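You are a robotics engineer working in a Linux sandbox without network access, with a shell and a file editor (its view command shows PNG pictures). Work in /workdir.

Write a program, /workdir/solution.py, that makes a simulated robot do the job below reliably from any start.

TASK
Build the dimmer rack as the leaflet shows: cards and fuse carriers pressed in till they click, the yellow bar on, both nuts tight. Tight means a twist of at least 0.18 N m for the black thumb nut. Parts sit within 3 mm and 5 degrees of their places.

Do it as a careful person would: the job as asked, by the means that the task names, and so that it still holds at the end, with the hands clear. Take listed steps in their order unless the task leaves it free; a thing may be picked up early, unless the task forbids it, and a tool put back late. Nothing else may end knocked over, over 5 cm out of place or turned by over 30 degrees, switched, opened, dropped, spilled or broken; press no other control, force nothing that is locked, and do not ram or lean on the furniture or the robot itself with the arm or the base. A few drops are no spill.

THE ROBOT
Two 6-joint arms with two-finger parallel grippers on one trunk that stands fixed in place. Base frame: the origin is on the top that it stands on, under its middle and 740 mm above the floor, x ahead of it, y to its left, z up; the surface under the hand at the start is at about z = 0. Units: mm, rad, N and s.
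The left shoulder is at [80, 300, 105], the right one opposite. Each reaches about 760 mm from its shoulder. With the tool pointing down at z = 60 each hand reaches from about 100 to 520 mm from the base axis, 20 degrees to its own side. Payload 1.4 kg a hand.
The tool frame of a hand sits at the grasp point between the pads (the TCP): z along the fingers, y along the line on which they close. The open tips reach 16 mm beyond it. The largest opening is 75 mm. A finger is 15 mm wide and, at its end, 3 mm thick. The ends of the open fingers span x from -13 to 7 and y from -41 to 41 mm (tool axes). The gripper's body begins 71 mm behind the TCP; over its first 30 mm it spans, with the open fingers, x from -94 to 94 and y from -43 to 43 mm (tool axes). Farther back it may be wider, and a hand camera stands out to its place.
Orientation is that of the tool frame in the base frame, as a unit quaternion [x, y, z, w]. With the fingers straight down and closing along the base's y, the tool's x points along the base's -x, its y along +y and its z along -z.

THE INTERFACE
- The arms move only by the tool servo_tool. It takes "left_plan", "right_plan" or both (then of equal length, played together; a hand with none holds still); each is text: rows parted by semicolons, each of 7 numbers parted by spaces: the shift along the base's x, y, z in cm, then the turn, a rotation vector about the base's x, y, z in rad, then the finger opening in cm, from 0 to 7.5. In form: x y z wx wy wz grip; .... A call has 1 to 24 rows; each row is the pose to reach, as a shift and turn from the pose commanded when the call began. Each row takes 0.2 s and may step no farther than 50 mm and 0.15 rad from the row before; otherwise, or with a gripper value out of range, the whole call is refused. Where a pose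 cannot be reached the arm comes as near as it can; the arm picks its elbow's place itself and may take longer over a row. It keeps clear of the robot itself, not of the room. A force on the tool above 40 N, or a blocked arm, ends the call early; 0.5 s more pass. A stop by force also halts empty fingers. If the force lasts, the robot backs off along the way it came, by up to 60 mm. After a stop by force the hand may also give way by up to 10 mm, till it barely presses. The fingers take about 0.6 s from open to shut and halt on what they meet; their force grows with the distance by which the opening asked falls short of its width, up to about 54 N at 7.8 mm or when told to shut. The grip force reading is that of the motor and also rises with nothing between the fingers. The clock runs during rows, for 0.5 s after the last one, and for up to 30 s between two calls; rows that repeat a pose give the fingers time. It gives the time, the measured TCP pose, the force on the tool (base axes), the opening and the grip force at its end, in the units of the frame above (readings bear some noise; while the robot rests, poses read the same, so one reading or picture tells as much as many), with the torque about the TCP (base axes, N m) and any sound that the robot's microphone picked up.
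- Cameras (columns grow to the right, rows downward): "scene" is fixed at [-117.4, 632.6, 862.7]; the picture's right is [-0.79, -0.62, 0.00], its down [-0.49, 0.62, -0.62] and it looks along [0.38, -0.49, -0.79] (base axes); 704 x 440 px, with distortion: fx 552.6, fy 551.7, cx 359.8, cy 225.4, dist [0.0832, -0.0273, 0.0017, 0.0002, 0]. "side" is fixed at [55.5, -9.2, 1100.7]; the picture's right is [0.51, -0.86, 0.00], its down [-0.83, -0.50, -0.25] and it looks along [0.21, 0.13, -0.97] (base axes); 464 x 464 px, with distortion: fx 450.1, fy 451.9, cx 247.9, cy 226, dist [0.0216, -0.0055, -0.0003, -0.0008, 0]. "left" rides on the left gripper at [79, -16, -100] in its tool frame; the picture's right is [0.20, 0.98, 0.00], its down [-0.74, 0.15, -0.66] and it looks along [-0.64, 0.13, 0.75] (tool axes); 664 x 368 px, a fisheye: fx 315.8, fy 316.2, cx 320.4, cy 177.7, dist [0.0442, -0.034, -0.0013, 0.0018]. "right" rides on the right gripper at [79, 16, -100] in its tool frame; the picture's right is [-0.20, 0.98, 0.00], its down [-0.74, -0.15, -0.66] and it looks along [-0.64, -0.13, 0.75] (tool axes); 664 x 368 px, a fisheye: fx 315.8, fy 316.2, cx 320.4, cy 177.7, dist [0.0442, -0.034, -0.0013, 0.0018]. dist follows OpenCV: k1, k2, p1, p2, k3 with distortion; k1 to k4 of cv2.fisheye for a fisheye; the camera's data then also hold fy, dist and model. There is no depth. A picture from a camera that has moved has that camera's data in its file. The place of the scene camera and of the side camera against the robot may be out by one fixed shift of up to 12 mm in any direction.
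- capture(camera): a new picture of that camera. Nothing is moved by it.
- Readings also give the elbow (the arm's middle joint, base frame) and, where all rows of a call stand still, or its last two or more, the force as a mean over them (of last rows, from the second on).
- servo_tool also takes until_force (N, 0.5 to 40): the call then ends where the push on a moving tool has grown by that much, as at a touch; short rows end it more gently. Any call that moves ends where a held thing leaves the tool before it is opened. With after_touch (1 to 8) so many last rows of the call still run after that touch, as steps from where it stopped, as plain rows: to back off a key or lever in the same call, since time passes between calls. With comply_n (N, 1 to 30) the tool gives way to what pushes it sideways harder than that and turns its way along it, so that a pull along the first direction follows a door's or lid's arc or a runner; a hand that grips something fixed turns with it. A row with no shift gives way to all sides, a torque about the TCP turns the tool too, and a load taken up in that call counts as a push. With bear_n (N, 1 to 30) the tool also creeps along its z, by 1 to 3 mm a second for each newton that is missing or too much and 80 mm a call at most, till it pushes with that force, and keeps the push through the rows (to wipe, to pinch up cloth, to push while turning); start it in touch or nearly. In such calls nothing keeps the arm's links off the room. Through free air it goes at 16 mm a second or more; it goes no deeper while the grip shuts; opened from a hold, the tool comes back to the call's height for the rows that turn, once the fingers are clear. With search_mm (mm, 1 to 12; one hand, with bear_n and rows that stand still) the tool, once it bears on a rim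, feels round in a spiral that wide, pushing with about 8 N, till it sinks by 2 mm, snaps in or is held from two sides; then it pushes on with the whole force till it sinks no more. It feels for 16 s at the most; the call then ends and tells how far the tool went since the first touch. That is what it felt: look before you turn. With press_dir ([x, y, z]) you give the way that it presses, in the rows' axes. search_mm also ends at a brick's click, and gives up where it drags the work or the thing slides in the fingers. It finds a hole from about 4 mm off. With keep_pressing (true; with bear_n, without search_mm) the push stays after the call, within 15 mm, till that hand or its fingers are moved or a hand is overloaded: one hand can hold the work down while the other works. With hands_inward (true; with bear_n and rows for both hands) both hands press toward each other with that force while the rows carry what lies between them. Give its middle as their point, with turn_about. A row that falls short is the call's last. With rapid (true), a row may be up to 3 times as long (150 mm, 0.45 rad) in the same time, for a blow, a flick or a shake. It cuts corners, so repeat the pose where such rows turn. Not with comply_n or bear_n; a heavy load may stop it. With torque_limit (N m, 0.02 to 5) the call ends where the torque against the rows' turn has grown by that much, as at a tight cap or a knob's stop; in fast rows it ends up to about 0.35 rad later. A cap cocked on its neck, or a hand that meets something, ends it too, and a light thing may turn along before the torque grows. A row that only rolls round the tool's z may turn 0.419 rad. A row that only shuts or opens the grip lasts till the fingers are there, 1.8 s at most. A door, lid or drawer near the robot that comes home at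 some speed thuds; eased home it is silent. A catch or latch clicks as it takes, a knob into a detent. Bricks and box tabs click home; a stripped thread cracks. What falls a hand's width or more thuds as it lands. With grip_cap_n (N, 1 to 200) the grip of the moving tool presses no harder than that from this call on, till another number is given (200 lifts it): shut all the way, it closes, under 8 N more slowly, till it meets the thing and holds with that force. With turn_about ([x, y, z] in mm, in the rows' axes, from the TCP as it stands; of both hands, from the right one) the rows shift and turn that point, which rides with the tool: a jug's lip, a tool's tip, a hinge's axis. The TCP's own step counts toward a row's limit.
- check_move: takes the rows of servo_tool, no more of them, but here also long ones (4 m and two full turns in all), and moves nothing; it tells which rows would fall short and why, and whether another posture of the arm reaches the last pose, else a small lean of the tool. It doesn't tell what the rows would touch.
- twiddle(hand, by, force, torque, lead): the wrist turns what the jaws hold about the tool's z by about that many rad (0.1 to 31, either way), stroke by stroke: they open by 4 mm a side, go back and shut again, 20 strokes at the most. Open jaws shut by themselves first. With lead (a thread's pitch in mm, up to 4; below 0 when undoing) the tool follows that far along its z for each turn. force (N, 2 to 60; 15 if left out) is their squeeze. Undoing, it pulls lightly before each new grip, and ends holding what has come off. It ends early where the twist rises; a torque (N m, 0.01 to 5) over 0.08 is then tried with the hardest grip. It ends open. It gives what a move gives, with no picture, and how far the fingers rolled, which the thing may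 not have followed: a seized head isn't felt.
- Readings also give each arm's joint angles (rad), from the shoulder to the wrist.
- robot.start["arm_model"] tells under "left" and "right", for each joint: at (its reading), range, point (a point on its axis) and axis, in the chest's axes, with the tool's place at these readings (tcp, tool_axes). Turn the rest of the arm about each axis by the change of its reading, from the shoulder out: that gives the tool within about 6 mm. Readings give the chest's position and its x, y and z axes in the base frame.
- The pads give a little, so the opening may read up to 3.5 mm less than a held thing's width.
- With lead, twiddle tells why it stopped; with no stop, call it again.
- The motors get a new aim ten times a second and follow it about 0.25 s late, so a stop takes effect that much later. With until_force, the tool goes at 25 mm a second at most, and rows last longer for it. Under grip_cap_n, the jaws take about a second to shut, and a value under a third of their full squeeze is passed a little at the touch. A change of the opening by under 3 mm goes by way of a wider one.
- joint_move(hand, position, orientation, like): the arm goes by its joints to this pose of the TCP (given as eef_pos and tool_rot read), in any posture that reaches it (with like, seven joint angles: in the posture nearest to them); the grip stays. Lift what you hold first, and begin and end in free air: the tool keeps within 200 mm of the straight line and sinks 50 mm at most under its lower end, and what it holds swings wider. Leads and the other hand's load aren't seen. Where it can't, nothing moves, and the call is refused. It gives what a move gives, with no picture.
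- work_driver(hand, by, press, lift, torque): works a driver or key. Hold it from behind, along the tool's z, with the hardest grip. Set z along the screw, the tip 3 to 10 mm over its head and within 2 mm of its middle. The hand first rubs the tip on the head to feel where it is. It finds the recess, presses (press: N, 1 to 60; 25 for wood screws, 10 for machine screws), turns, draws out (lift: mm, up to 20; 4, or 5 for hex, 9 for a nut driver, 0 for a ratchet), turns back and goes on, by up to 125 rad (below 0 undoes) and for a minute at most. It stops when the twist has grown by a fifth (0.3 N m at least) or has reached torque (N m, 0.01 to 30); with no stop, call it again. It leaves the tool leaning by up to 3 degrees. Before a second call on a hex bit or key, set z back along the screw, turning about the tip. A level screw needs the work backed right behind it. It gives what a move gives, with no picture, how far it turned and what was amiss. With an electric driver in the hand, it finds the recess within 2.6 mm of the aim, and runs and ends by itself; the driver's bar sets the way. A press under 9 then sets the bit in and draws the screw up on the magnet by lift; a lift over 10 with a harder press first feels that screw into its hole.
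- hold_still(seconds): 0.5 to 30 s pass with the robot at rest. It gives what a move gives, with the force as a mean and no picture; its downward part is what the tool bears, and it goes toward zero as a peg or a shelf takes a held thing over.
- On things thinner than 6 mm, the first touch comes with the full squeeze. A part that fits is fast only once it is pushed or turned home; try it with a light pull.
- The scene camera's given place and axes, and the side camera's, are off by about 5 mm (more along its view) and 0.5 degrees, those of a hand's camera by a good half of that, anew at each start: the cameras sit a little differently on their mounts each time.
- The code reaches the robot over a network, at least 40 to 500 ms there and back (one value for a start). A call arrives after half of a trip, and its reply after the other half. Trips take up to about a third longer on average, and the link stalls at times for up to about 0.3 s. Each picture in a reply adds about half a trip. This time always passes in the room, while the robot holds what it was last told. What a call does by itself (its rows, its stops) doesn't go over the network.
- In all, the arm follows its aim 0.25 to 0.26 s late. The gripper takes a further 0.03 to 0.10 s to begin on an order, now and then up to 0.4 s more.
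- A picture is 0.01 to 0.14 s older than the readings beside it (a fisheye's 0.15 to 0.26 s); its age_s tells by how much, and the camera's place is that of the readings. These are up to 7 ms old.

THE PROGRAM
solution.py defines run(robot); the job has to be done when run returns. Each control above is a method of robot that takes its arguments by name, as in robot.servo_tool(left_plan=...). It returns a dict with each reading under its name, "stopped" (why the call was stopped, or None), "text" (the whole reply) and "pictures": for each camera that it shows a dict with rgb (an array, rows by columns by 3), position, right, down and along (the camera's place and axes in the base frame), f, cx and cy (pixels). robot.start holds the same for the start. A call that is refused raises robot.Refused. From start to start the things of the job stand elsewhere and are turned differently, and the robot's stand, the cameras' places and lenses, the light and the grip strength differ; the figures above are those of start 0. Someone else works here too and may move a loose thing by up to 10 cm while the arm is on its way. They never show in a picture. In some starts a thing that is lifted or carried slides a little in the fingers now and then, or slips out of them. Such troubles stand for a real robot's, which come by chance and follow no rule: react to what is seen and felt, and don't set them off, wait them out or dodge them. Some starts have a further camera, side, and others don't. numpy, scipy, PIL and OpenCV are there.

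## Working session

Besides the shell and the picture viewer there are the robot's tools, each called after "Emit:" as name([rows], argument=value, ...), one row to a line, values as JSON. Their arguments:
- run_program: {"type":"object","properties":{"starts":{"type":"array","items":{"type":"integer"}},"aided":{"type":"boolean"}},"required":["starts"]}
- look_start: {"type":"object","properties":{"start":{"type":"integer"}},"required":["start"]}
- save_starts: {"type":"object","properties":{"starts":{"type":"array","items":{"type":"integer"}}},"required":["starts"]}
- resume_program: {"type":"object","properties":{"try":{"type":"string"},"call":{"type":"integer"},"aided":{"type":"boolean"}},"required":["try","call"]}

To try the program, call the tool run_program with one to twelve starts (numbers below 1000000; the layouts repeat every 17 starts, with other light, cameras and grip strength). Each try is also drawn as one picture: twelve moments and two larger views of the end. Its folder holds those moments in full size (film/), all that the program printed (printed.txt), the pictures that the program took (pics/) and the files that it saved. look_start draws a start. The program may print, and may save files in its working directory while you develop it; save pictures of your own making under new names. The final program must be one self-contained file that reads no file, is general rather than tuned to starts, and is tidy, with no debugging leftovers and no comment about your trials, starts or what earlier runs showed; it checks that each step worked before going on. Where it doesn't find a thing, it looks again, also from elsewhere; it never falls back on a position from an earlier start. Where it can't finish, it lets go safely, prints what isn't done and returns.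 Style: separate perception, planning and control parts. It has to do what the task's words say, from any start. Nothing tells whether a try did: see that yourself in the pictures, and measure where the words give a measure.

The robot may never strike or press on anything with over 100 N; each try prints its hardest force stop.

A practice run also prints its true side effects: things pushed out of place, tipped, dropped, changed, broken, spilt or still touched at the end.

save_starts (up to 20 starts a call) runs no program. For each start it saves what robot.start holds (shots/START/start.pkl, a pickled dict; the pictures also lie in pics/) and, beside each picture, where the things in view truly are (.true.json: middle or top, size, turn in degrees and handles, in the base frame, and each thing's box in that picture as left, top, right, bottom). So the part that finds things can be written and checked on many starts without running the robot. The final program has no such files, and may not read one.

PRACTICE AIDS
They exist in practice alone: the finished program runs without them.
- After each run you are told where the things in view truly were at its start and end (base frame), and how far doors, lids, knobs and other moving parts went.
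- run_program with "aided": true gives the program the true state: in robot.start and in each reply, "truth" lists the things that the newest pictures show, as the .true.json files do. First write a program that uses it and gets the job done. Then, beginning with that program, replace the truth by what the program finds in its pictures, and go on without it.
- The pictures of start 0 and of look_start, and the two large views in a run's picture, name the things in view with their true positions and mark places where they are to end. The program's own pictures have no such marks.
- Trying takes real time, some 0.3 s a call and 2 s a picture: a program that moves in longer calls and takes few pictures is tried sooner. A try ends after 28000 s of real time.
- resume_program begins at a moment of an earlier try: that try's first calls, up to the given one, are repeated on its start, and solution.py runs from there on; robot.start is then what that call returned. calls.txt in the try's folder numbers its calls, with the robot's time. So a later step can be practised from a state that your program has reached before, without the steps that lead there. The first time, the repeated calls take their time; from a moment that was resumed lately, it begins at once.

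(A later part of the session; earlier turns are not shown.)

```bash
cd /workdir; cat src/j_fit.py src/k_job.py; cat dev/hooks.py
```

```text
# =====================================================================================
# The job, part 3: fitting the parts
# =====================================================================================

PRESS_FORCES = (6.0, 11.0, 15.0, 18.0, 21.0)
PITCH, NUT_SQUEEZE, TIGHT_TORQUE = 1.0, 15.0, 0.3


class Place:
    """Where a part belongs. Above that: where it meets the rim of its hole, where it rests before it is pressed or
    screwed home, and where it is lined up. Also how far the fingers open and draw back from it."""

    def __init__(self, name, kind, at, rim, rest):
        self.name, self.kind, self.T, self.rim, self.rest = name, kind, shift(*at), rim, rest
        self.rise, self.play, self.back = (rim + 9.0, FINGER_PLAY, 14.0) if kind == "nut" else (rim + 14.0, 6.0, 35.0)

    def offset(self, T):
        """How far a part is beside this place at the most, and how far above it."""
        ends = np.array([(0.0, y, 0.0) for _, y in STUDS]) if self.kind == "bar" else np.zeros((1, 3))
        points = apply(T, ends) - self.T[:3, 3]
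        return np.linalg.norm(abs(points[:, :2]) - abs(ends[:, :2]), axis=1).max(), points[:, 2].max()


def slot(number, kind):
    return Place("the %s in slot %d" % (kind, number), kind, (SLOT_X, SLOT_Y[number - 1], SEAT_Z),
                 GUIDE_TOP - SEAT_Z - 8, 6.5)


STEPS = [[slot(3, "control card"), slot(1, "power card")],
         [slot(number, "triac card") for number in (2, 4, 5)],
         [Place("fuse carrier %d" % (k + 1), "fuse carrier", (x, y, SOCKET_TOP - 22), 22.0, 6.5)
          for k, (x, y) in enumerate(SOCKETS)],
         [Place("the bar", "bar", (STUDS[0][0], 0, RACK_TOP), STUD_TOP - RACK_TOP, 0.0)],
         [Place("nut %d" % (k + 1), "nut", (x, y, RACK_TOP + 10.5), STUD_TOP - RACK_TOP - 10.5, 6.0)
          for k, (x, y) in enumerate(STUDS)]]
PLACES = [place for step in STEPS for place in step]


class Fitter(Handler):
    """Brings held parts into their places and makes them fast."""

    def views(self, arm, hands):
        views = [self.scene.look(hand) for hand in hands]
        return [view for view in views if view.sighting or view.hand == arm.hand]

    def height(self, arm, place):
        return place.offset(self.scene.pose_of(arm.load))[1]

    def hover(self, arm, T, hands):
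        """Holds a part still at a pose, as the cameras see it."""
        for _ in range(3):
            arm.centre(T @ inv(arm.hold))
            self.check_hold(arm, self.views(arm, hands), 1.0, 0.03)
            off = apply(inv(T) @ self.scene.pose_of(arm.load), arm.load.body.corners) - arm.load.body.corners
            log('      hover', six(inv(T) @ self.scene.pose_of(arm.load)) * [1, 1, 1, 57, 57, 57])  # DEV
            if np.abs(off).max() < 1.8:
                break

    def enter(self, arm, place, T, hands, radius):
        """Feels the part into its hole and down to where it rests. Tells whether it has got there."""
        def tool_at(height):
            return moved(T, height * EZ) @ inv(arm.hold)

        if place.kind not in CARDS:
            arm.stir(tool_at(place.rim), 5.0, radius, 1 / STUDS[0][1] if place.kind == "bar" else 0.0)
        arm.line(tool_at(max(place.rim - 11, place.rest - 2)), 15.0)
        log('      entered', place.offset(self.scene.pose_of(arm.load)), 'rim', place.rim, 'F', arm.force, true_near(arm))  # DEV
        if place.kind == "nut":
            self.check_hold(arm, self.views(arm, hands), 1.0, 0.03)
            beside, above = place.offset(self.scene.pose_of(arm.load))
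            log('      nut seen', beside, above)  # DEV
            return beside < 1.8 and above < place.rest + 2
        if self.height(arm, place) > place.rim - 6:
            return False
        arm.line(tool_at(place.rest + 8), 40.0, until_force=10)
        arm.stir(tool_at(place.rest + 3), 5.0, 1.0, 0.0)
        log('      rests', place.offset(self.scene.pose_of(arm.load)), 'F', arm.force, true_near(arm))  # DEV
        return self.height(arm, place) < place.rest + 4

    def press(self, arm, place):
        """Presses the part home, harder and harder till it clicks. Tells whether it is home."""
        clicks = arm.clicks
        for force in PRESS_FORCES[:1 if place.kind == "bar" else None]:
            stopped = arm.push(force)
            log('      pressed', force, place.offset(self.scene.pose_of(arm.load)), 'F', arm.force, true_near(arm))  # DEV
            if stopped or arm.clicks > clicks:
                break
        if not stopped:
            arm.push(force / 3)
        arm.push(0.0)
        log('      eased', place.offset(self.scene.pose_of(arm.load)), 'F', arm.force, true_near(arm))  # DEV
        return arm.clicks > clicks or self.height(arm, place) < 2

    def fit(self, route):
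        scene, arm, part, place = self.scene, self.arms[route.hand], route.part, route.place
        T, hands = route.tool @ arm.hold, [arm.hand]

        def look():
            views = self.watch(arm, place)
            hands.extend(view.hand for view in views)
            return views + [scene.look(arm.hand)]

        self.carry(arm, moved(route.tool, place.rise * EZ), look)
        try:
            for radius in (2.5, 2.5, 4.0, 3.0):
                self.hover(arm, moved(T, (place.rim + 5) * EZ), hands)
                if self.enter(arm, place, T, hands, radius) and (place.kind == "nut" or self.press(arm, place)):
                    break
                arm.line(moved(T, (place.rim + 7) * EZ) @ inv(arm.hold), 25.0)
            else:
                raise Trouble("%s doesn't go in" % place.name)
        except Trouble:
            arm.line(moved(T, place.rise * EZ) @ inv(arm.hold), 25.0)
            raise
        self.let_go(arm, place.play, place.back)
        self.confirm(part, place, moved(T, place.rest * (place.kind == "nut") * EZ), self.views(arm, hands))

    def confirm(self, part, place, T, views):
        """Makes sure that a part that has been let go is at a pose in its place."""
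        part.T, part.information = T, spring_at(part.body.middle, 1.5, 0.02)
        seen = self.scene.locate(part, views, 2.0, 0.02)
        beside, above = place.offset(part.T)
        log('      confirm', place.name, seen, beside, above, true_near(None, part.T[:3, 3]))  # DEV
        if not seen or beside > 3 or above > place.offset(T)[1] + 3:
            raise Trouble("%s hasn't stayed in" % place.name, self.scene.middle_of(part))
        part.T, part.place, part.fast = T, place, place.kind != "nut"

    def stroke(self, arm, tools, height, pace):
        """Grips a nut lightly, turns it till it resists and opens again. Gives the angle, and whether it resisted."""
        tools = moved(tools, (height - PITCH * np.arange(len(tools)) * 0.1 / (2 * math.pi))[:, None] * EZ)
        arm.settle(tools[0], 1.5, 2)
        arm.grip(0.0, grip_cap_n=NUT_SQUEEZE)
        gripped = abs(arm.gap - NUT_WIDTH) < 3
        stopped = gripped and arm.follow(arm.joints(moved(tools[1:], -2 * EZ)), pace, torque_limit=TIGHT_TORQUE)
        angle = np.argmin(gap_between(tools, arm.tool)[1]) * 0.1
        log('      stroke', 'gap', arm.gap, 'angle', angle, 'M', arm.torque, 'F', arm.force, stopped, true_near(arm))  # DEV
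        arm.grip(NUT_WIDTH + FINGER_PLAY, grip_cap_n=200)
        if not gripped:
            raise Trouble("the fingers didn't get the nut")
        arm.follow(arm.joints(tools[round(angle * 10)::-1]), 1.13)
        return angle, bool(stopped)

    def screw(self, part):
        """Runs a nut down its stud, stroke by stroke, till it resists twice in a row."""
        scene, place = self.scene, part.place
        hand, tools = plan_strokes(scene.models, place, scene.things([part]))
        arm, height, middle = self.arms[hand], place.offset(part.T)[1], len(tools) // 2
        log('   strokes', hand, len(tools), tools[0][:3, 2], true_near(None, part.T[:3, 3]))  # DEV
        self.park(self.arms[other_hand(hand)])
        self.travel_to(arm, moved(tools[middle], (height + place.back) * EZ), NUT_WIDTH + FINGER_PLAY)
        try:
            scene.look(hand)
            arm.line(moved(tools[middle], height * EZ), 30.0, until_force=12)
            arm.follow(arm.joints(moved(tools[middle::-1], height * EZ)))
            left, resisted = 2 * math.pi * (height + 3) / PITCH, 0
            while left > 0 and resisted < 2:
                angle, stopped = self.stroke(arm, tools, height, 0.3 if resisted else 1.13)
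                resisted = resisted + 1 if stopped and (angle < 0.6 or not resisted) else int(stopped)
                left, height = left - max(angle, 1.0), max(height - PITCH * angle / (2 * math.pi), 0.0)
            arm.follow(arm.joints(moved(tools[:middle + 1], height * EZ)))
        finally:
            arm.line(moved(arm.aimed_tool, place.back * EZ), 40.0)
        part.T, part.information = moved(place.T, height * EZ), spring_at(part.body.middle, 2.0, 0.02)
        seen = scene.locate(part, [scene.look(hand)], 2.0, 0.02)
        beside, above = place.offset(part.T)
        log('      screwed', seen, beside, above, resisted, true_near(arm))  # DEV
        if not seen or beside > 4:
            part.place = None
            raise Trouble("%s has come off" % place.name, scene.middle_of(part))
        part.T, part.fast = moved(place.T, max(above, 0.0) * EZ), resisted == 2 and above < 2.5


# =====================================================================================
# The job, part 4: what comes next
# =====================================================================================


class Job(Fitter):
    def unfinished(self, places):
        return [place for place in places if not any(part.place is place and part.fast for part in self.scene.parts)]

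    def route_aside(self, part):
        return self.route_for(part, next(place for place in self.unfinished(PLACES) if place.kind == part.kind), True)

    def best_route(self, parts, places):
        """The cheapest route of any of the parts to the first of the places that has a good one."""
        routes = []
        for place in places:
            routes += filter(None, [self.route_for(part, place) for part in parts if part.kind == place.kind])
            if any(route.cost < DEAD_END for route in routes):
                break
        return min(routes, key=lambda route: route.cost, default=None)

    def choose(self, places):
        """A route for a part that is wanted now, or for one that is in its way."""
        scene, held = self.scene, [arm.load for arm in self.arms.values() if arm.load]
        if held:
            return self.best_route(held, places) or self.route_aside(held[0])
        wanted = [part for part in scene.lying() if part.kind in [place.kind for place in places]]
        route = self.best_route([part for part in wanted if not scene.lying_on(part)], places)
        if route and route.cost < DEAD_END:
            return route
        for place in places:
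            if scene.missing()[place.kind]:
                self.search(place.kind)
                return None
        spots = np.array([scene.middle_of(part) for part in wanted] + [place.T[:3, 3] for place in places])
        others = [(min(part.body.distance(apply(inv(part.T), spots), 80.0)), part) for part in scene.lying()
                  if part not in wanted and not part.set_aside and not scene.lying_on(part)]
        covers = [cover for part in wanted for cover in scene.lying_on(part) if not scene.lying_on(cover)]
        for part in covers + [part for away, part in sorted(others, key=lambda pair: pair[0]) if away < 80]:
            aside = self.route_aside(part)
            if aside:
                return aside
        route = self.best_route(wanted, places)
        if not route:
            raise Trouble("there is no way to get a %s to its place" % places[0].kind, spots[0])
        return route

    def advance(self, places):
        """Does the next thing that brings a part nearer to one of these places."""
        started = [part for part in self.scene.parts if part.place in places]
        if started:
            return self.screw(started[0])
        route = self.choose(places)
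        route and log('  route', route.part.kind, self.scene.middle_of(route.part), 'held' if route.pick is None else 'pick', route.hand, route.action, route.place.name, 'cost %.1f' % route.cost, describe(route.grips, route.grip), route.action == 'pass' and describe(route.grips, route.take), route.tool[:3, 3])  # DEV
        if route and route.pick is not None:
            self.take(self.arms[route.hand], route.part, route.pick, route.grips, route.grip)
        elif route:
            {"pass": self.pass_over, "lay": self.lay, "fit": self.fit}[route.action](route)

    def attempt(self, action, *arguments):
        """Does something. If that goes wrong, it looks at what has happened and gives False."""
        try:
            action(*arguments)
            return True
        except Trouble as trouble:
            log('TROUBLE', trouble)  # DEV
            self.scene.unseen = []
            if trouble.near is not None and action != self.review:
                self.attempt(self.review, trouble.near)
            return False

    def put_down(self):
        """Lays aside whatever is still held."""
        for _ in range(4):
            held = [arm.load for arm in self.arms.values() if arm.load]
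            route = held and self.route_aside(held[0])
            if route:
                self.attempt({"pass": self.pass_over, "lay": self.lay}[route.action], route)

    def build(self):
        if any(self.attempt(self.survey) for _ in range(2)):
            for kind in KIT:
                if self.scene.missing()[kind]:
                    self.attempt(self.search, kind)
            for step in STEPS:
                turns, troubles = 12 * len(step), 4 + 3 * len(step)
                while self.unfinished(step) and turns and troubles:
                    checkpoint(self, self.unfinished(step)[0])  # DEV
                    turns, troubles = turns - 1, troubles - (not self.attempt(self.advance, self.unfinished(step)))
            self.put_down()
        for arm in self.arms.values():
            self.attempt(self.park, arm)
        undone = [place.name for place in self.unfinished(PLACES)]
        print("Not done: " + ", ".join(undone) if undone else "The rack is built.")


def run(robot):
    Job(robot).build()
# ---- development only: logs everything to files
import pickle,traceback,sys,time,base64,zlib
np.set_printoptions(precision=2,suppress=True,linewidth=200)
DEV=dict(views=[],calls=[],log=open('dev.txt','w'),n=0,scene=None,truth=None,t0=time.time(),points={})
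RESUME=globals().get('RESUME');SUBSETS=globals().get('SUBSETS',{})
def log(*a):
    print('[%d c%d v%d cpu%.0f]'%(time.time()-DEV['t0'],DEV['n'],len(DEV['views']),time.process_time()),*a,file=DEV['log'],flush=True)
def true_of(word,near=None):
    return [(t['centre'],t.get('yaw'),t.get('tilt')) for t in DEV['truth'] or [] if word in t['name']]
def true_near(arm,p=None):
    p=arm.tool[:3,3] if arm else p;B=inv(DEV['scene'].models['left'].stand);out=[]
    for t in DEV['truth'] or []:
        if any(w in t['name'] for w in('card','fuse','nut','bar')): out.append((np.linalg.norm((np.array(t['centre'])-apply(B,p))*[1,1,.3]),t['name'][:5],t['centre'],t.get('yaw'),t.get('tilt')))
    return min(out)[1:] if out else ''
class Spy:
    def __init__(s,r): s._r=r;s.start=dict(r.start);s.Refused=r.Refused;DEV['truth']=r.start.get('truth')
    def __getattr__(s,name):
        def f(**kw):
            try: rep=getattr(s._r,name)(**kw)
            except s.Refused as e:
                log('REFUSED',name,str(e)[:300]);raise
            DEV['n']+=1
            if rep.get('truth'): DEV['truth']=rep['truth']
            DEV['calls'].append((name,kw,{k:v for k,v in rep.items() if k not in('pictures','text')}))
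            if name!='capture':
                h=kw.get('hand') or('left' if 'left_plan' in kw else 'right')
                odd={k:v for k,v in rep.items() if not k.startswith(('left_','right_','chest','stop')) and k not in('pictures','text','truth','time') and 'joints allow' not in k}
                log('   ',name,h,{k:(v.count(';')+1 if k.endswith('plan') else v) for k,v in kw.items()},'t',rep.get('time'),'F',rep.get(h+'_mean force',rep.get(h+'_force')),'Mz',rep.get(h+'_ft_torque')[2],'gap',rep.get(h+'_finger_gap'),rep.get(h+'_finger_force'),rep['stopped'] or '',odd or '')
            return rep
        return f
_snap=Scene.snap
def snap(self,hand):
    DEV['scene']=self;v=_snap(self,hand);v.number=len(DEV['views']);v.truth=DEV['truth']
    v.parts=[(p.kind,self.pose_of(p)) for p in self.parts];v.call=DEV['n'];DEV['views'].append(v);return v
Scene.snap=snap
def state(sc):
    return dict(models={h:dict(x=m.x,stand=m.stand,sightings=list(m.sightings),finger_sighting=m.finger_sighting) for h,m in sc.models.items()},leaflet=[T for _,T in sc.leaflet],white=dict(sc.white),
        parts=[{k:(v and v.name if k=='place' else v) for k,v in vars(p).items() if k!='body'} for p in sc.parts],lens=DEV['lens'],rng=sc.rng.bit_generator.state,
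        arms={h:{k:(v and sc.parts.index(v) if k=='load' else list(v) if k=='offsets' else v) for k,v in vars(a).items() if k not in('robot','model','arms')} for h,a in sc.arms.items()})
def restore(sc,S):
    for h,m in sc.models.items():
        d=S['models'][h];m.stand=d['stand'];m.sightings=list(d['sightings']);m.finger_sighting=d['finger_sighting'];m.adopt(d['x'])
    sc.leaflet=[(LEAFLET,T) for T in S['leaflet']];sc.white=S['white'];sc.parts=[];sc.rng.bit_generator.state=S['rng']
    for d in S['parts']:
        p=Part(d['kind'],d['T'],d['information']);vars(p).update(d);p.place=next((q for q in PLACES if q.name==d['place']),None);sc.parts.append(p)
    for h,a in sc.arms.items():
        vars(a).update(S['arms'][h]);a.load=None if a.load is None else sc.parts[a.load]
def checkpoint(job,place):
    DEV['points'][DEV['n']]=dict(state(job.scene),place=place.name);log('CHECKPOINT',place.name)
def dump():
    sc=DEV['scene']
    if sc is None: return
    pickle.dump(dict(state(sc),views=[dict(rgb=v.rgb,hand=v.hand,stances=v.stances,camera=v.camera,white=v.white,sighting=v.sighting,truth=v.truth,parts=v.parts,call=v.call) for v in DEV['views']],calls=DEV['calls'],points=DEV['points']),open('dev.pkl','wb'))
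_run=run
def run(robot):
    spy=Spy(robot)
    if RESUME:
        S=pickle.loads(zlib.decompress(base64.b64decode(RESUME)));DEV['n']=S['n']
        spy.start['pictures']={h:dict(p,rgb=np.zeros((368,664,3))) for h,p in S['lens'].items()}
        def survey(self):
            restore(self.scene,S);DEV['scene']=self.scene
        Job.survey=survey
        del STEPS[:[any(p.name==S['place'] for p in s) for s in STEPS].index(True)]
        if S.get('only'): STEPS[:]=[[p for p in s if any(w in p.name for w in S['only'])] for s in STEPS]
    else:
        key=tuple(round(v) for v in robot.start['pictures']['scene']['position'])
        if key in SUBSETS: STEPS[:]=[[p for p in s if any(w in p.name for w in SUBSETS[key])] for s in STEPS]
    DEV['lens']={h:{k:spy.start['pictures'][h][k] for k in('f','fy','cx','cy','dist')} for h in HANDS}
    try: _run(spy)
    except Exception: log(traceback.format_exc());print(traceback.format_exc()[-300:])
    dump();print('calls',DEV['n'],'views',len(DEV['views']),'cpu %.0f'%time.process_time(),'real %.0f'%(time.time()-DEV['t0']))
def describe(G,g):
    T=G.T[g];return 'w%.0f@%s z%s x%s'%(G.width[g],apply(T,(0,0,10)).round(),T[:3,2].round(1),T[:3,0].round(1))
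```

```bash
cd /workdir; grep 'route\|TROUBLE\|entered\|rests\|pressed\|eased\|confirm\|nut seen\|stroke\|screwed\|strays\|hidden\|Traceback' runs/018_start2/dev.txt | cut -c1-260 | head -70
```

```text
[162 c50 v18 cpu26]   route bar [-120.08  252.16   23.18] pick left fit the bar cost 0.9 w14@[0. 1. 9.] z[ 0.  -0.3 -0.9] x[ 0.   0.9 -0.3] False [-68.     4.79 120.66]
[178 c52 v19 cpu27]       strays [('bar', np.float32(2.39), 1162)]
[189 c59 v20 cpu27]   route bar [-120.89  251.91   60.66] held left fit the bar cost 0.5 w14@[ 0. -1.  8.] z[-0.   0.3 -0.9] x[ 0.  -0.9 -0.3] False [-68.41   4.82 120.07]
[231 c72 v26 cpu29]       entered (np.float64(0.3468235708779415), np.float64(8.186176556943849)) rim 20.5 F [ 0.8 -0.7 -0.1] ('locki', [307.0, 14.0, 115.0], -90.0, 1)
[243 c74 v26 cpu29]       rests (np.float64(0.5962186082987756), np.float64(2.04030856454024)) F [0.5 0.7 0.1] ('locki', [307.0, 15.0, 109.0], -90.0, 2)
[246 c75 v26 cpu29]       pressed 6.0 (np.float64(1.0700884639141999), np.float64(0.9581658479821442)) F [ 0.58 -0.35  5.14] ('locki', [307.0, 15.0, 108.0], -90.0, 2)
[253 c77 v26 cpu29]       eased (np.float64(0.32292323577817356), np.float64(1.7990441440450269)) F [-0.45  0.25 -0.82] ('locki', [307.0, 15.0, 108.0], -90.0, 2)
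[260 c81 v28 cpu29]       confirm the bar True 0.4911335708637463 1.2304036006553218 ('locki', [307.0, 15.0, 108.0], -90.0, 0)
[260 c81 v28 cpu30]   route nut [79.05 89.92 15.33] pick left fit nut 1 cost 1.0 w26@[-0.  0. 10.] z[-0.3  0.  -1. ] x[ 1.   0.  -0.3] False [-69.29 106.74 132.66]
[265 c83 v29 cpu30]       hidden nut
[265 c83 v29 cpu30]       strays [('nut', np.float32(0.0), 0)]
[278 c94 v30 cpu30]   route nut [78.38 90.13 49.95] held left fit nut 1 cost 0.2 w26@[ 0. -0.  9.] z[ 0.2  0.1 -1. ] x[-0.8 -0.5 -0.3] False [-68.92 106.62 131.24]
[331 c107 v36 cpu33]       entered (np.float64(0.4374911307141528), np.float64(6.419706828410568)) rim 10.0 F [ 0.7 -0.3  1.6] ('black', [307.0, 119.0, 127.0], -123.0, 0)
[335 c109 v38 cpu33]       nut seen 0.10084108874576522 6.3121102608275095
[342 c113 v40 cpu34]       confirm nut 1 True 0.14117551953131058 6.251584369802416 ('black', [307.0, 119.0, 127.0], -125.0, 0)
[343 c113 v40 cpu34]    strokes left 32 [ 0.  0. -1.] ('black', [307.0, 119.0, 127.0], -125.0, 0)
[365 c120 v41 cpu34]       stroke gap 24.9 angle 3.1 M [0.06 0.12 0.04] F [ 0.8 -0.6  0.9] None ('black', [307.0, 119.0, 126.0], 59.0, 0)
[384 c125 v41 cpu34]       stroke gap 24.9 angle 3.1 M [0.   0.   0.02] F [ 0.9 -1.1  2.2] None ('black', [307.0, 119.0, 126.0], -118.0, 0)
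[400 c129 v41 cpu34]       stroke gap 24.4 angle 3.1 M [0.01 0.11 0.03] F [ 0.1 -0.2  3.8] None ('black', [307.0, 119.0, 125.0], 68.0, 0)
[416 c133 v41 cpu34]       stroke gap 24.1 angle 3.1 M [0.   0.07 0.01] F [ 0.1 -0.8  0.9] None ('black', [307.0, 119.0, 125.0], -107.0, 0)
[435 c138 v41 cpu35]       stroke gap 24.4 angle 3.1 M [-0.09 -0.01  0.01] F [0.2 0.7 1. ] None ('black', [307.0, 119.0, 124.0], 76.0, 0)
[455 c143 v41 cpu35]       stroke gap 24.4 angle 3.1 M [-0.03  0.11  0.03] F [0.5 0.2 2.9] None ('black', [307.0, 119.0, 124.0], -102.0, 0)
[474 c147 v41 cpu35]       stroke gap 24.4 angle 3.1 M [-0.07 -0.02  0.05] F [-0.1  0.4  2.3] None ('black', [307.0, 119.0, 123.0], 78.0, 0)
[492 c151 v41 cpu35]       stroke gap 24.4 angle 3.1 M [-0.11 -0.04  0.05] F [ 0.2 -0.8  3.3] None ('black', [307.0, 119.0, 123.0], -99.0, 0)
[512 c155 v41 cpu35]       stroke gap 24.6 angle 3.1 M [-0.12 -0.08  0.03] F [ 0.1 -0.4  1. ] None ('black', [307.0, 119.0, 122.0], 83.0, 0)
[531 c160 v41 cpu35]       stroke gap 24.6 angle 3.1 M [0.07 0.09 0.05] F [ 0.9 -1.5  1.9] None ('black', [307.0, 119.0, 122.0], -94.0, 0)
[549 c165 v41 cpu35]       stroke gap 24.9 angle 3.1 M [-0.06 -0.04  0.01] F [-0.1 -0.2  1.8] None ('black', [307.0, 119.0, 121.0], 90.0, 0)
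[568 c169 v41 cpu35]       stroke gap 24.6 angle 3.1 M [-0.03 -0.07  0.02] F [-0.5  0.6  1.1] None ('black', [307.0, 119.0, 121.0], -85.0, 0)
[590 c173 v41 cpu35]       stroke gap 24.4 angle 3.1 M [ 0.   -0.08  0.  ] F [ 0.1 -0.1  0.7] None ('black', [307.0, 119.0, 121.0], -140.0, 0)
[621 c178 v41 cpu35]       stroke gap 24.6 angle 3.1 M [ 0.02 -0.01  0.06] F [ 1.2 -0.4  0.4] None ('black', [307.0, 119.0, 121.0], -143.0, 0)
[645 c183 v41 cpu35]       stroke gap 24.6 angle 3.1 M [-0.09 -0.1   0.04] F [-0.4  0.1  2.1] None ('black', [307.0, 119.0, 121.0], -144.0, 0)
[672 c187 v41 cpu35]       stroke gap 24.6 angle 3.1 M [-0.07 -0.01  0.09] F [0.9 0.1 1.7] None ('black', [307.0, 119.0, 121.0], -145.0, 0)
[695 c192 v41 cpu35]       stroke gap 24.6 angle 3.1 M [-0.01 -0.06  0.09] F [ 0.3 -0.6  1.3] None ('black', [307.0, 119.0, 121.0], -146.0, 0)
[721 c197 v41 cpu35]       stroke gap 24.6 angle 3.1 M [ 0.03 -0.02  0.08] F [-0.7 -0.7  0. ] None ('black', [307.0, 119.0, 121.0], -147.0, 0)
[736 c201 v41 cpu35]       stroke gap 14.0 angle 1.5 M [ 0.15  0.08 -0.05] F [ 0.9  0.4 -0.2] stopped in row 13 (left hand): the torque grew by the amount asked; the commanded pose is now the measured one ('black', [307.0, 119.0, 121.0], -149.0, 0)
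[745 c206 v42 cpu35]       screwed True 1.5123062824434614 -1.369544416137586 1 ('black', [307.0, 119.0, 121.0], -149.0, 0)
[745 c206 v42 cpu35]    strokes left 32 [ 0.  0. -1.] ('black', [307.0, 119.0, 121.0], -149.0, 0)
[772 c214 v43 cpu35]       stroke gap 24.6 angle 3.1 M [-0.04 -0.01  0.14] F [1.1 0.7 1.5] None ('black', [307.0, 119.0, 121.0], -150.0, 0)
[795 c219 v43 cpu35]       stroke gap 24.9 angle 3.1 M [-0.03  0.03  0.11] F [-0.6 -0.3  0.8] None ('black', [307.0, 120.0, 121.0], -151.0, 0)
[820 c224 v43 cpu35]       stroke gap 24.9 angle 3.1 M [-0.01  0.01  0.13] F [ 0.  -1.4  2.2] None ('black', [307.0, 120.0, 121.0], -151.0, 0)
[842 c229 v43 cpu36]       stroke gap 24.9 angle 3.1 M [-0.02  0.11  0.05] F [1.2 0.7 0. ] None ('black', [307.0, 120.0, 121.0], -152.0, 0)
[867 c233 v43 cpu36]       stroke gap 24.6 angle 3.1 M [-0.03  0.01  0.1 ] F [-0.6 -0.2  0.5] None ('black', [307.0, 120.0, 121.0], -153.0, 0)
[886 c237 v43 cpu36]       stroke gap 24.6 angle 3.1 M [-0.01  0.03  0.15] F [0.3 0.4 2.3] None ('black', [307.0, 120.0, 121.0], -153.0, 0)
[903 c241 v43 cpu36]       stroke gap 24.6 angle 3.1 M [-0.02 -0.02  0.1 ] F [ 0.  -0.2  1.3] None ('black', [307.0, 120.0, 121.0], -154.0, 0)
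[912 c246 v44 cpu36]       screwed True 1.63644060047987 -1.4421576087956964 0 ('black', [307.0, 120.0, 121.0], -154.0, 0)
[912 c246 v44 cpu36]    strokes left 32 [ 0.  0. -1.] ('black', [307.0, 120.0, 121.0], -154.0, 0)
[931 c252 v45 cpu36]       stroke gap 24.6 angle 3.1 M [-0.03 -0.01  0.09] F [ 0.8 -0.2  1.2] None ('black', [307.0, 120.0, 121.0], -155.0, 0)
[943 c257 v45 cpu36]       stroke gap 5.3 angle 1.5 M [-0.02  0.    0.02] F [ 1.8 -2.   0.4] stopped in row 13 (left hand): the held thing left the tool; the commanded pose is now the measured one ('black', [307.0, 120.0, 121.0], -155.0, 0)
[984 c266 v45 cpu36]       stroke gap 24.6 angle 3.1 M [-0.04 -0.03  0.14] F [-0.2  0.   0.6] None ('black', [307.0, 120.0, 121.0], -156.0, 0)
[1000 c270 v45 cpu36]       stroke gap 24.6 angle 3.1 M [0.   0.02 0.09] F [-0.6 -0.7  1.9] None ('black', [307.0, 120.0, 121.0], -157.0, 0)
[1016 c275 v45 cpu36]       stroke gap 24.4 angle 3.1 M [0.01 0.   0.14] F [0.7 0.4 2.2] None ('black', [307.0, 120.0, 121.0], -158.0, 0)
[1034 c279 v45 cpu36]       stroke gap 24.4 angle 3.1 M [0.01 0.04 0.14] F [ 0.6 -2.   1.3] None ('black', [307.0, 120.0, 121.0], -158.0, 0)
[1050 c284 v45 cpu36]       stroke gap 24.4 angle 3.1 M [-0.03  0.02  0.1 ] F [ 0.5 -1.6  2. ] None ('black', [307.0, 120.0, 121.0], -159.0, 0)
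[1060 c289 v46 cpu37]       screwed True 1.5839319592521146 -1.2125729244252454 0 ('black', [307.0, 120.0, 121.0], -159.0, 0)
[1060 c289 v46 cpu37]    strokes left 32 [ 0.  0. -1.] ('black', [307.0, 120.0, 121.0], -159.0, 0)
[1078 c297 v47 cpu37]       stroke gap 24.4 angle 3.1 M [0.01 0.01 0.13] F [ 0.7 -1.1  2.7] None ('black', [307.0, 120.0, 121.0], -159.0, 0)
[1095 c301 v47 cpu37]       stroke gap 24.4 angle 3.1 M [0.08 0.16 0.14] F [ 1.9 -1.1  1.8] None ('black', [307.0, 120.0, 121.0], -159.0, 0)
[1111 c305 v47 cpu37]       stroke gap 24.4 angle 3.1 M [-0.12 -0.07  0.14] F [ 0.9  0.  -0.5] None ('black', [307.0, 120.0, 121.0], -160.0, 0)
[1129 c309 v47 cpu37]       stroke gap 24.4 angle 3.1 M [-0.05  0.04  0.08] F [ 1.5 -1.8  1.6] None ('black', [307.0, 120.0, 121.0], -160.0, 0)
[1145 c314 v47 cpu37]       stroke gap 18.5 angle 2.5 M [0.03 0.01 0.  ] F [ 0.7 -2.1  0.8] stopped in row 20 (left hand): the torque grew by the amount asked; the commanded pose is now the measured one ('black', [307.0, 120.0, 121.0], -161.0, 0)
[1186 c322 v47 cpu37]       stroke gap 24.4 angle 3.1 M [0.08 0.03 0.19] F [-1.2 -0.1  1.6] None ('black', [307.0, 120.0, 121.0], -162.0, 0)
[1207 c327 v47 cpu37]       stroke gap 24.4 angle 3.1 M [0.05 0.01 0.1 ] F [-1.  -0.8  3.2] None ('black', [308.0, 120.0, 121.0], -162.0, 0)
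[1218 c332 v48 cpu37]       screwed True 2.0199997598352986 -1.8426479184138884 0 ('black', [308.0, 120.0, 121.0], -162.0, 0)
[1219 c332 v48 cpu37]    strokes left 32 [ 0.  0. -1.] ('black', [308.0, 120.0, 121.0], -162.0, 0)
[1245 c340 v49 cpu38]       stroke gap 24.4 angle 3.1 M [0.09 0.07 0.14] F [-0.8 -1.2  2.1] None ('black', [308.0, 120.0, 121.0], -163.0, 0)
[1269 c346 v49 cpu38]       stroke gap 0.0 angle 3.0 M [ 0.01  0.   -0.01] F [ 0.5 -1.4 -0.2] stopped in row 24 (left hand): the held thing left the tool; the commanded pose is now the measured one ('black', [308.0, 120.0, 121.0], -163.0, 0)
[1332 c355 v49 cpu38]       stroke gap 24.4 angle 3.1 M [0.13 0.16 0.11] F [ 0.4 -1.7  2.3] None ('black', [308.0, 120.0, 121.0], -164.0, 0)
[1357 c359 v49 cpu38]       stroke gap 24.4 angle 3.1 M [-0.08 -0.02  0.09] F [ 0.2 -0.1  2. ] None ('black', [308.0, 120.0, 121.0], -165.0, 0)
[1374 c363 v49 cpu38]       stroke gap 2.5 angle 1.7000000000000002 M [ 0.01 -0.01 -0.01] F [ 1.2 -0.8 -0.2] stopped in row 14 (left hand): the held thing left the tool; the commanded pose is now the measured one ('black', [308.0, 120.0, 121.0], -165.0, 0)
[1421 c372 v49 cpu38]       stroke gap 0.0 angle 2.8000000000000003 M [-0.05  0.03 -0.01] F [-0.7  0.3 -0.3] stopped in row 1 (left hand): the held thing left the tool; the commanded pose is now the measured one ('black', [308.0, 120.0, 121.0], -166.0, 0)
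```

```bash
cd /workdir; grep 'route\|TROUBLE\|entered\|rests\|pressed\|eased\|confirm\|nut seen\|screwed\|strays\|hidden\|Traceback' runs/018_start12/dev.txt | cut -c1-240 | head -100
```

```text
[184 c53 v18 cpu29]   route fuse carrier [-127.16 -428.4    20.75] pick right fit fuse carrier 1 cost 1.0 w16@[ 1.  0. 33.] z[-0.3  0.  -1. ] x[ 1.   0.  -0.3] False [-112.8    47.     72.59]
[198 c55 v19 cpu29]       strays [('fuse carrier', np.float32(1.59), 382)]
[210 c63 v20 cpu30]   route fuse carrier [-128.56 -427.88   59.43] held right fit fuse carrier 1 cost 0.4 w16@[-0. -1. 32.] z[ 0.1  0.3 -1. ] x[-0.2 -0.9 -0.3] False [-112.82   46.25   71.73]
[278 c80 v28 cpu34]       entered (np.float64(1.1854950312584003), np.float64(15.888484059920273)) rim 22.0 F [0.3 0.4 1.6] ('fuse ', [263.0, 65.0, 65.0], -88.0, 1)
[286 c82 v28 cpu34]       rests (np.float64(1.672169663246866), np.float64(11.656321151602015)) F [-1.  -1.   1.8] ('fuse ', [263.0, 65.0, 62.0], -88.0, 1)
[330 c94 v34 cpu35]       entered (np.float64(0.4188735288403315), np.float64(14.48520698005786)) rim 22.0 F [0.7 0.  1.6] ('fuse ', [263.0, 65.0, 64.0], -88.0, 1)
[341 c96 v34 cpu35]       rests (np.float64(0.4358813615046551), np.float64(10.76676879963371)) F [-0.8  0.5  1.2] ('fuse ', [263.0, 65.0, 60.0], -88.0, 1)
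[368 c102 v36 cpu36]       entered (np.float64(0.6501463806188224), np.float64(14.508486240548919)) rim 22.0 F [0.7 0.8 2.6] ('fuse ', [263.0, 65.0, 64.0], -88.0, 1)
[378 c104 v36 cpu36]       rests (np.float64(0.6030580010732657), np.float64(10.388025885922012)) F [1.1 0.9 1.5] ('fuse ', [263.0, 65.0, 60.0], -88.0, 1)
[381 c105 v36 cpu36]       pressed 6.0 (np.float64(0.1753168282537011), np.float64(6.990053361898951)) F [0.7  1.41 5.1 ] ('fuse ', [263.0, 65.0, 57.0], -88.0, 1)
[384 c106 v36 cpu36]       pressed 11.0 (np.float64(0.9063801329571224), np.float64(-0.06347507807938513)) F [0.39 1.95 6.67] ('fuse ', [263.0, 65.0, 51.0], -88.0, 1)
[392 c108 v36 cpu36]       eased (np.float64(0.6954371920977881), np.float64(1.023218429388315)) F [0.37 0.52 0.34] ('fuse ', [263.0, 65.0, 50.0], -88.0, 1)
[399 c112 v38 cpu36]       confirm fuse carrier 1 True 0.40606366789558695 0.016345421446246178 ('fuse ', [263.0, 65.0, 50.0], -88.0, 1)
[401 c112 v38 cpu38]   route fuse carrier [ -45.05 -230.99   28.79] pick right fit fuse carrier 2 cost 1.0 w16@[ 1.  0. 33.] z[-0.3  0.  -1. ] x[ 1.   0.  -0.3] False [-112.8    -3.     72.59]
[406 c114 v39 cpu39]       strays [('fuse carrier', np.float32(0.0), 1), ('fuse carrier', np.float32(1.53), 333)]
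[421 c123 v40 cpu39]   route fuse carrier [ -45.6  -230.52   63.57] held right fit fuse carrier 2 cost 0.4 w16@[-3.  0. 33.] z[ 0.3 -0.  -0.9] x[-0.9 -0.  -0.3] False [-115.45   -5.4    72.07]
[473 c135 v46 cpu41]       entered (np.float64(0.4478532391732231), np.float64(14.311298043932716)) rim 22.0 F [-0.1  0.9  1.4] ('fuse ', [263.0, 15.0, 64.0], -133.0, 1)
[485 c137 v46 cpu41]       rests (np.float64(0.4191135325854109), np.float64(9.312327493041856)) F [-0.4 -0.8  2.7] ('fuse ', [263.0, 15.0, 59.0], -134.0, 2)
[489 c138 v46 cpu42]       pressed 6.0 (np.float64(1.1263827804609496), np.float64(7.0331786797503)) F [-0.3  -0.65  3.74] ('fuse ', [263.0, 15.0, 57.0], -134.0, 1)
[493 c139 v46 cpu42]       pressed 11.0 (np.float64(1.7881490281729484), np.float64(-0.4210597701254102)) F [-0.09  1.09  6.99] ('fuse ', [263.0, 15.0, 50.0], -134.0, 1)
[501 c141 v46 cpu42]       eased (np.float64(1.4671510898495455), np.float64(0.6244597921852915)) F [ 0.36 -0.02  0.06] ('fuse ', [263.0, 15.0, 50.0], -134.0, 1)
[509 c145 v48 cpu42]       confirm fuse carrier 2 True 0.5568174148715997 0.15458216042452122 ('fuse ', [263.0, 15.0, 50.0], -134.0, 1)
[510 c145 v48 cpu43]   route fuse carrier [ -10.01 -148.63   28.37] pick right fit fuse carrier 3 cost 1.1 w16@[ 1.  0. 33.] z[-0.3  0.  -1. ] x[-1.   0.   0.3] False [-115.    -49.2    72.59]
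[518 c148 v49 cpu43]       strays [('control card', np.float32(2.35), 3039), ('fuse carrier', np.float32(1.51), 315)]
[535 c159 v50 cpu44]   route fuse carrier [ -10.17 -148.24   66.26] held right fit fuse carrier 3 cost 0.5 w16@[-1. -1. 32.] z[ 0.   0.2 -1. ] x[-0.   1.   0.2] False [-114.87  -48.5    72.06]
[619 c178 v58 cpu46]       entered (np.float64(0.022308438268991034), np.float64(14.383021025078008)) rim 22.0 F [0.4 0.5 1.2] ('fuse ', [263.0, -35.0, 64.0], -3.0, 1)
[632 c180 v58 cpu46]       rests (np.float64(0.11251756559783739), np.float64(8.390212129457133)) F [0.2 0.  1.5] ('fuse ', [263.0, -35.0, 58.0], -3.0, 1)
[636 c181 v58 cpu46]       pressed 6.0 (np.float64(1.5188774042123356), np.float64(6.001658073336586)) F [ 0.12 -0.38  4.54] ('fuse ', [263.0, -35.0, 57.0], -3.0, 1)
[639 c182 v58 cpu46]       pressed 11.0 (np.float64(3.524331312226581), np.float64(0.8781502751938604)) F [1.26 0.58 6.3 ] ('fuse ', [263.0, -35.0, 52.0], -3.0, 1)
[643 c183 v58 cpu46]       pressed 15.0 (np.float64(3.9544625445184116), np.float64(-2.220999388770572)) F [ 0.09 -0.03 13.05] ('fuse ', [263.0, -35.0, 50.0], -3.0, 1)
[654 c185 v58 cpu46]       eased (np.float64(1.2582122799129047), np.float64(0.14808576956799868)) F [ 0.38 -0.51 -0.91] ('fuse ', [263.0, -35.0, 50.0], -3.0, 1)
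[663 c189 v60 cpu47]       confirm fuse carrier 3 True 0.21216403331688097 0.3697645229738882 ('fuse ', [263.0, -35.0, 50.0], -3.0, 0)
[663 c189 v60 cpu47]   route bar [-119.89  252.38   23.31] pick left fit the bar cost 0.9 w14@[ 0. -1.  9.] z[ 0.   0.3 -0.9] x[ 0.  -0.9 -0.3] False [-68.     4.79 120.66]
[668 c191 v61 cpu47]       strays [('bar', np.float32(2.39), 1139), ('power card', np.float32(2.35), 3095)]
[687 c200 v62 cpu47]   route bar [-121.46  252.36   59.84] held left fit the bar cost 0.6 w14@[-0. -1.  8.] z[-0.   0.3 -0.9] x[ 0.  -0.9 -0.3] False [-67.89   4.63 120.13]
[745 c214 v68 cpu55]       entered (np.float64(0.7022774694996977), np.float64(11.816337306728812)) rim 20.5 F [-0.2  0.  -1.1] ('locki', [307.0, 15.0, 118.0], -90.0, 1)
[754 c216 v68 cpu55]       rests (np.float64(0.7273164244038552), np.float64(1.2181542391227111)) F [-0.4  0.5  0.6] ('locki', [307.0, 16.0, 108.0], -90.0, 0)
[758 c217 v68 cpu55]       pressed 6.0 (np.float64(0.8867691312656645), np.float64(0.8334788413127541)) F [-0.19  0.65  5.52] ('locki', [307.0, 16.0, 108.0], -90.0, 0)
[765 c219 v68 cpu55]       eased (np.float64(1.2315268296331707), np.float64(1.351288840723413)) F [ 0.35  0.3  -0.81] ('locki', [307.0, 15.0, 108.0], -90.0, 0)
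[772 c223 v70 cpu55]       confirm the bar True 0.8555668111152694 1.2311144229439748 ('locki', [307.0, 15.0, 108.0], -90.0, 0)
[776 c223 v70 cpu59]   route nut [  26.04 -357.33   15.6 ] pick right lay nut 1 cost 3.7 w26@[-0.  0. 10.] z[-0.3  0.  -1. ] x[ 1.   0.  -0.3] False [-228.05    3.97   19.66]
[785 c225 v71 cpu60]       strays [('nut', np.float32(2.35), 456)]
[804 c236 v72 cpu61]   route nut [  26.52 -357.89   49.56] held right lay nut 1 cost 2.7 w26@[ 0. -0. 12.] z[ 0.3  0.  -1. ] x[-1.   0.  -0.3] False [-219.26   11.15   21.2 ]
[838 c248 v74 cpu65]   route nut [-219.49   13.67    7.41] pick left fit nut 1 cost 0.9 w26@[-0.  0. 10.] z[-0.3  0.  -1. ] x[ 1.   0.  -0.3] False [-69.29 106.74 132.66]
[848 c251 v75 cpu66]       strays [('triac card', np.float32(2.36), 1538), ('nut', np.float32(2.09), 439)]
[866 c260 v76 cpu66]   route nut [-220.47   12.15   44.84] held left fit nut 1 cost 0.2 w26@[1. 0. 9.] z[-0.3 -0.  -1. ] x[ 1.  -0.  -0.3] False [-70.31 107.52 131.38]
[905 c273 v82 cpu68]       entered (np.float64(0.8548565254223974), np.float64(8.307736399420406)) rim 10.0 F [-0.1  0.4  2.1] ('black', [305.0, 122.0, 131.0], -155.0, 1)
[909 c275 v84 cpu68]       nut seen 0.837386389533257 9.078005738671337
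[927 c281 v86 cpu69]       entered (np.float64(0.9533902214699247), np.float64(5.845779032127467)) rim 10.0 F [ 1.4 -0.3  2.8] ('black', [307.0, 119.0, 127.0], -156.0, 0)
[931 c283 v88 cpu69]       nut seen 0.39034783859264927 6.363801783621199
[937 c287 v90 cpu70]       confirm nut 1 True 0.11547995656489106 6.372164678616571 ('black', [307.0, 119.0, 127.0], -156.0, 0)
[1308 c381 v92 cpu71]       screwed True 1.3714584624934527 -1.06171735194863 0 ('black', [307.0, 119.0, 121.0], 178.0, 0)
[1491 c419 v94 cpu72]       screwed True 1.6561099255204272 -1.0776050191300754 0 ('black', [307.0, 120.0, 121.0], 172.0, 0)
[1716 c462 v96 cpu72]       screwed True 1.41555433985278 -0.8689623921912215 0 ('black', [307.0, 120.0, 121.0], 169.0, 0)
[1995 c504 v98 cpu73]       screwed True 1.4592957145806604 -0.893424102313432 0 ('black', [307.0, 120.0, 121.0], 166.0, 0)
[2259 c543 v100 cpu74]       screwed True 1.4705122060986955 -0.8783167959006448 0 ('black', [307.0, 120.0, 121.0], 164.0, 0)
[2531 c584 v102 cpu74]       screwed True 1.6431670937943677 -0.9832175501767466 0 ('black', [307.0, 120.0, 121.0], 162.0, 0)
[2794 c626 v104 cpu75]       screwed True 1.9495701412664816 -1.2257604357692031 0 ('black', [307.0, 120.0, 121.0], 160.0, 0)
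[3056 c661 v106 cpu76]       screwed True 1.7954575647582829 -1.12091343696639 0 ('black', [307.0, 120.0, 121.0], 158.0, 0)
[3303 c701 v108 cpu77]       screwed True 1.8043414693522892 -1.052355643584093 0 ('black', [307.0, 120.0, 121.0], 157.0, 0)
[3546 c737 v110 cpu77]       screwed True 1.8083823233195548 -1.1014019907914587 0 ('black', [307.0, 120.0, 121.0], 156.0, 0)
[3785 c772 v112 cpu78]       screwed True 1.5931533291012967 -0.8883010988772355 0 ('black', [307.0, 120.0, 121.0], 155.0, 0)
[4056 c815 v114 cpu79]       screwed True 1.9603399003180846 -1.3160460819302102 0 ('black', [307.0, 120.0, 121.0], 153.0, 0)
[4282 c856 v116 cpu80]       screwed True 1.5083105457354222 -0.7028078306747716 0 ('black', [307.0, 120.0, 121.0], 152.0, 0)
[4496 c896 v118 cpu80]       screwed True 1.7751213757612059 -1.0412721719273321 0 ('black', [307.0, 120.0, 121.0], 152.0, 0)
[4693 c934 v120 cpu81]       screwed True 1.7296655993003318 -0.9228634012223296 0 ('black', [307.0, 120.0, 121.0], 151.0, 0)
[4955 c972 v122 cpu82]       screwed True 1.8136874551261404 -1.1861496624126175 0 ('black', [307.0, 120.0, 121.0], 150.0, 0)
[5200 c1008 v124 cpu83]       screwed True 1.8567808257134168 -1.2525558965170376 0 ('black', [307.0, 120.0, 121.0], 150.0, 0)
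[5438 c1046 v126 cpu83]       screwed True 1.6072470774382432 -0.7916663001466446 0 ('black', [307.0, 120.0, 121.0], 149.0, 0)
[5672 c1086 v128 cpu84]       screwed True 2.045506323252752 -1.399846890875878 0 ('black', [307.0, 120.0, 121.0], 149.0, 0)
[5899 c1123 v130 cpu84]       screwed True 1.6498621607958124 -0.8179183246279678 0 ('black', [307.0, 120.0, 121.0], 148.0, 0)
```

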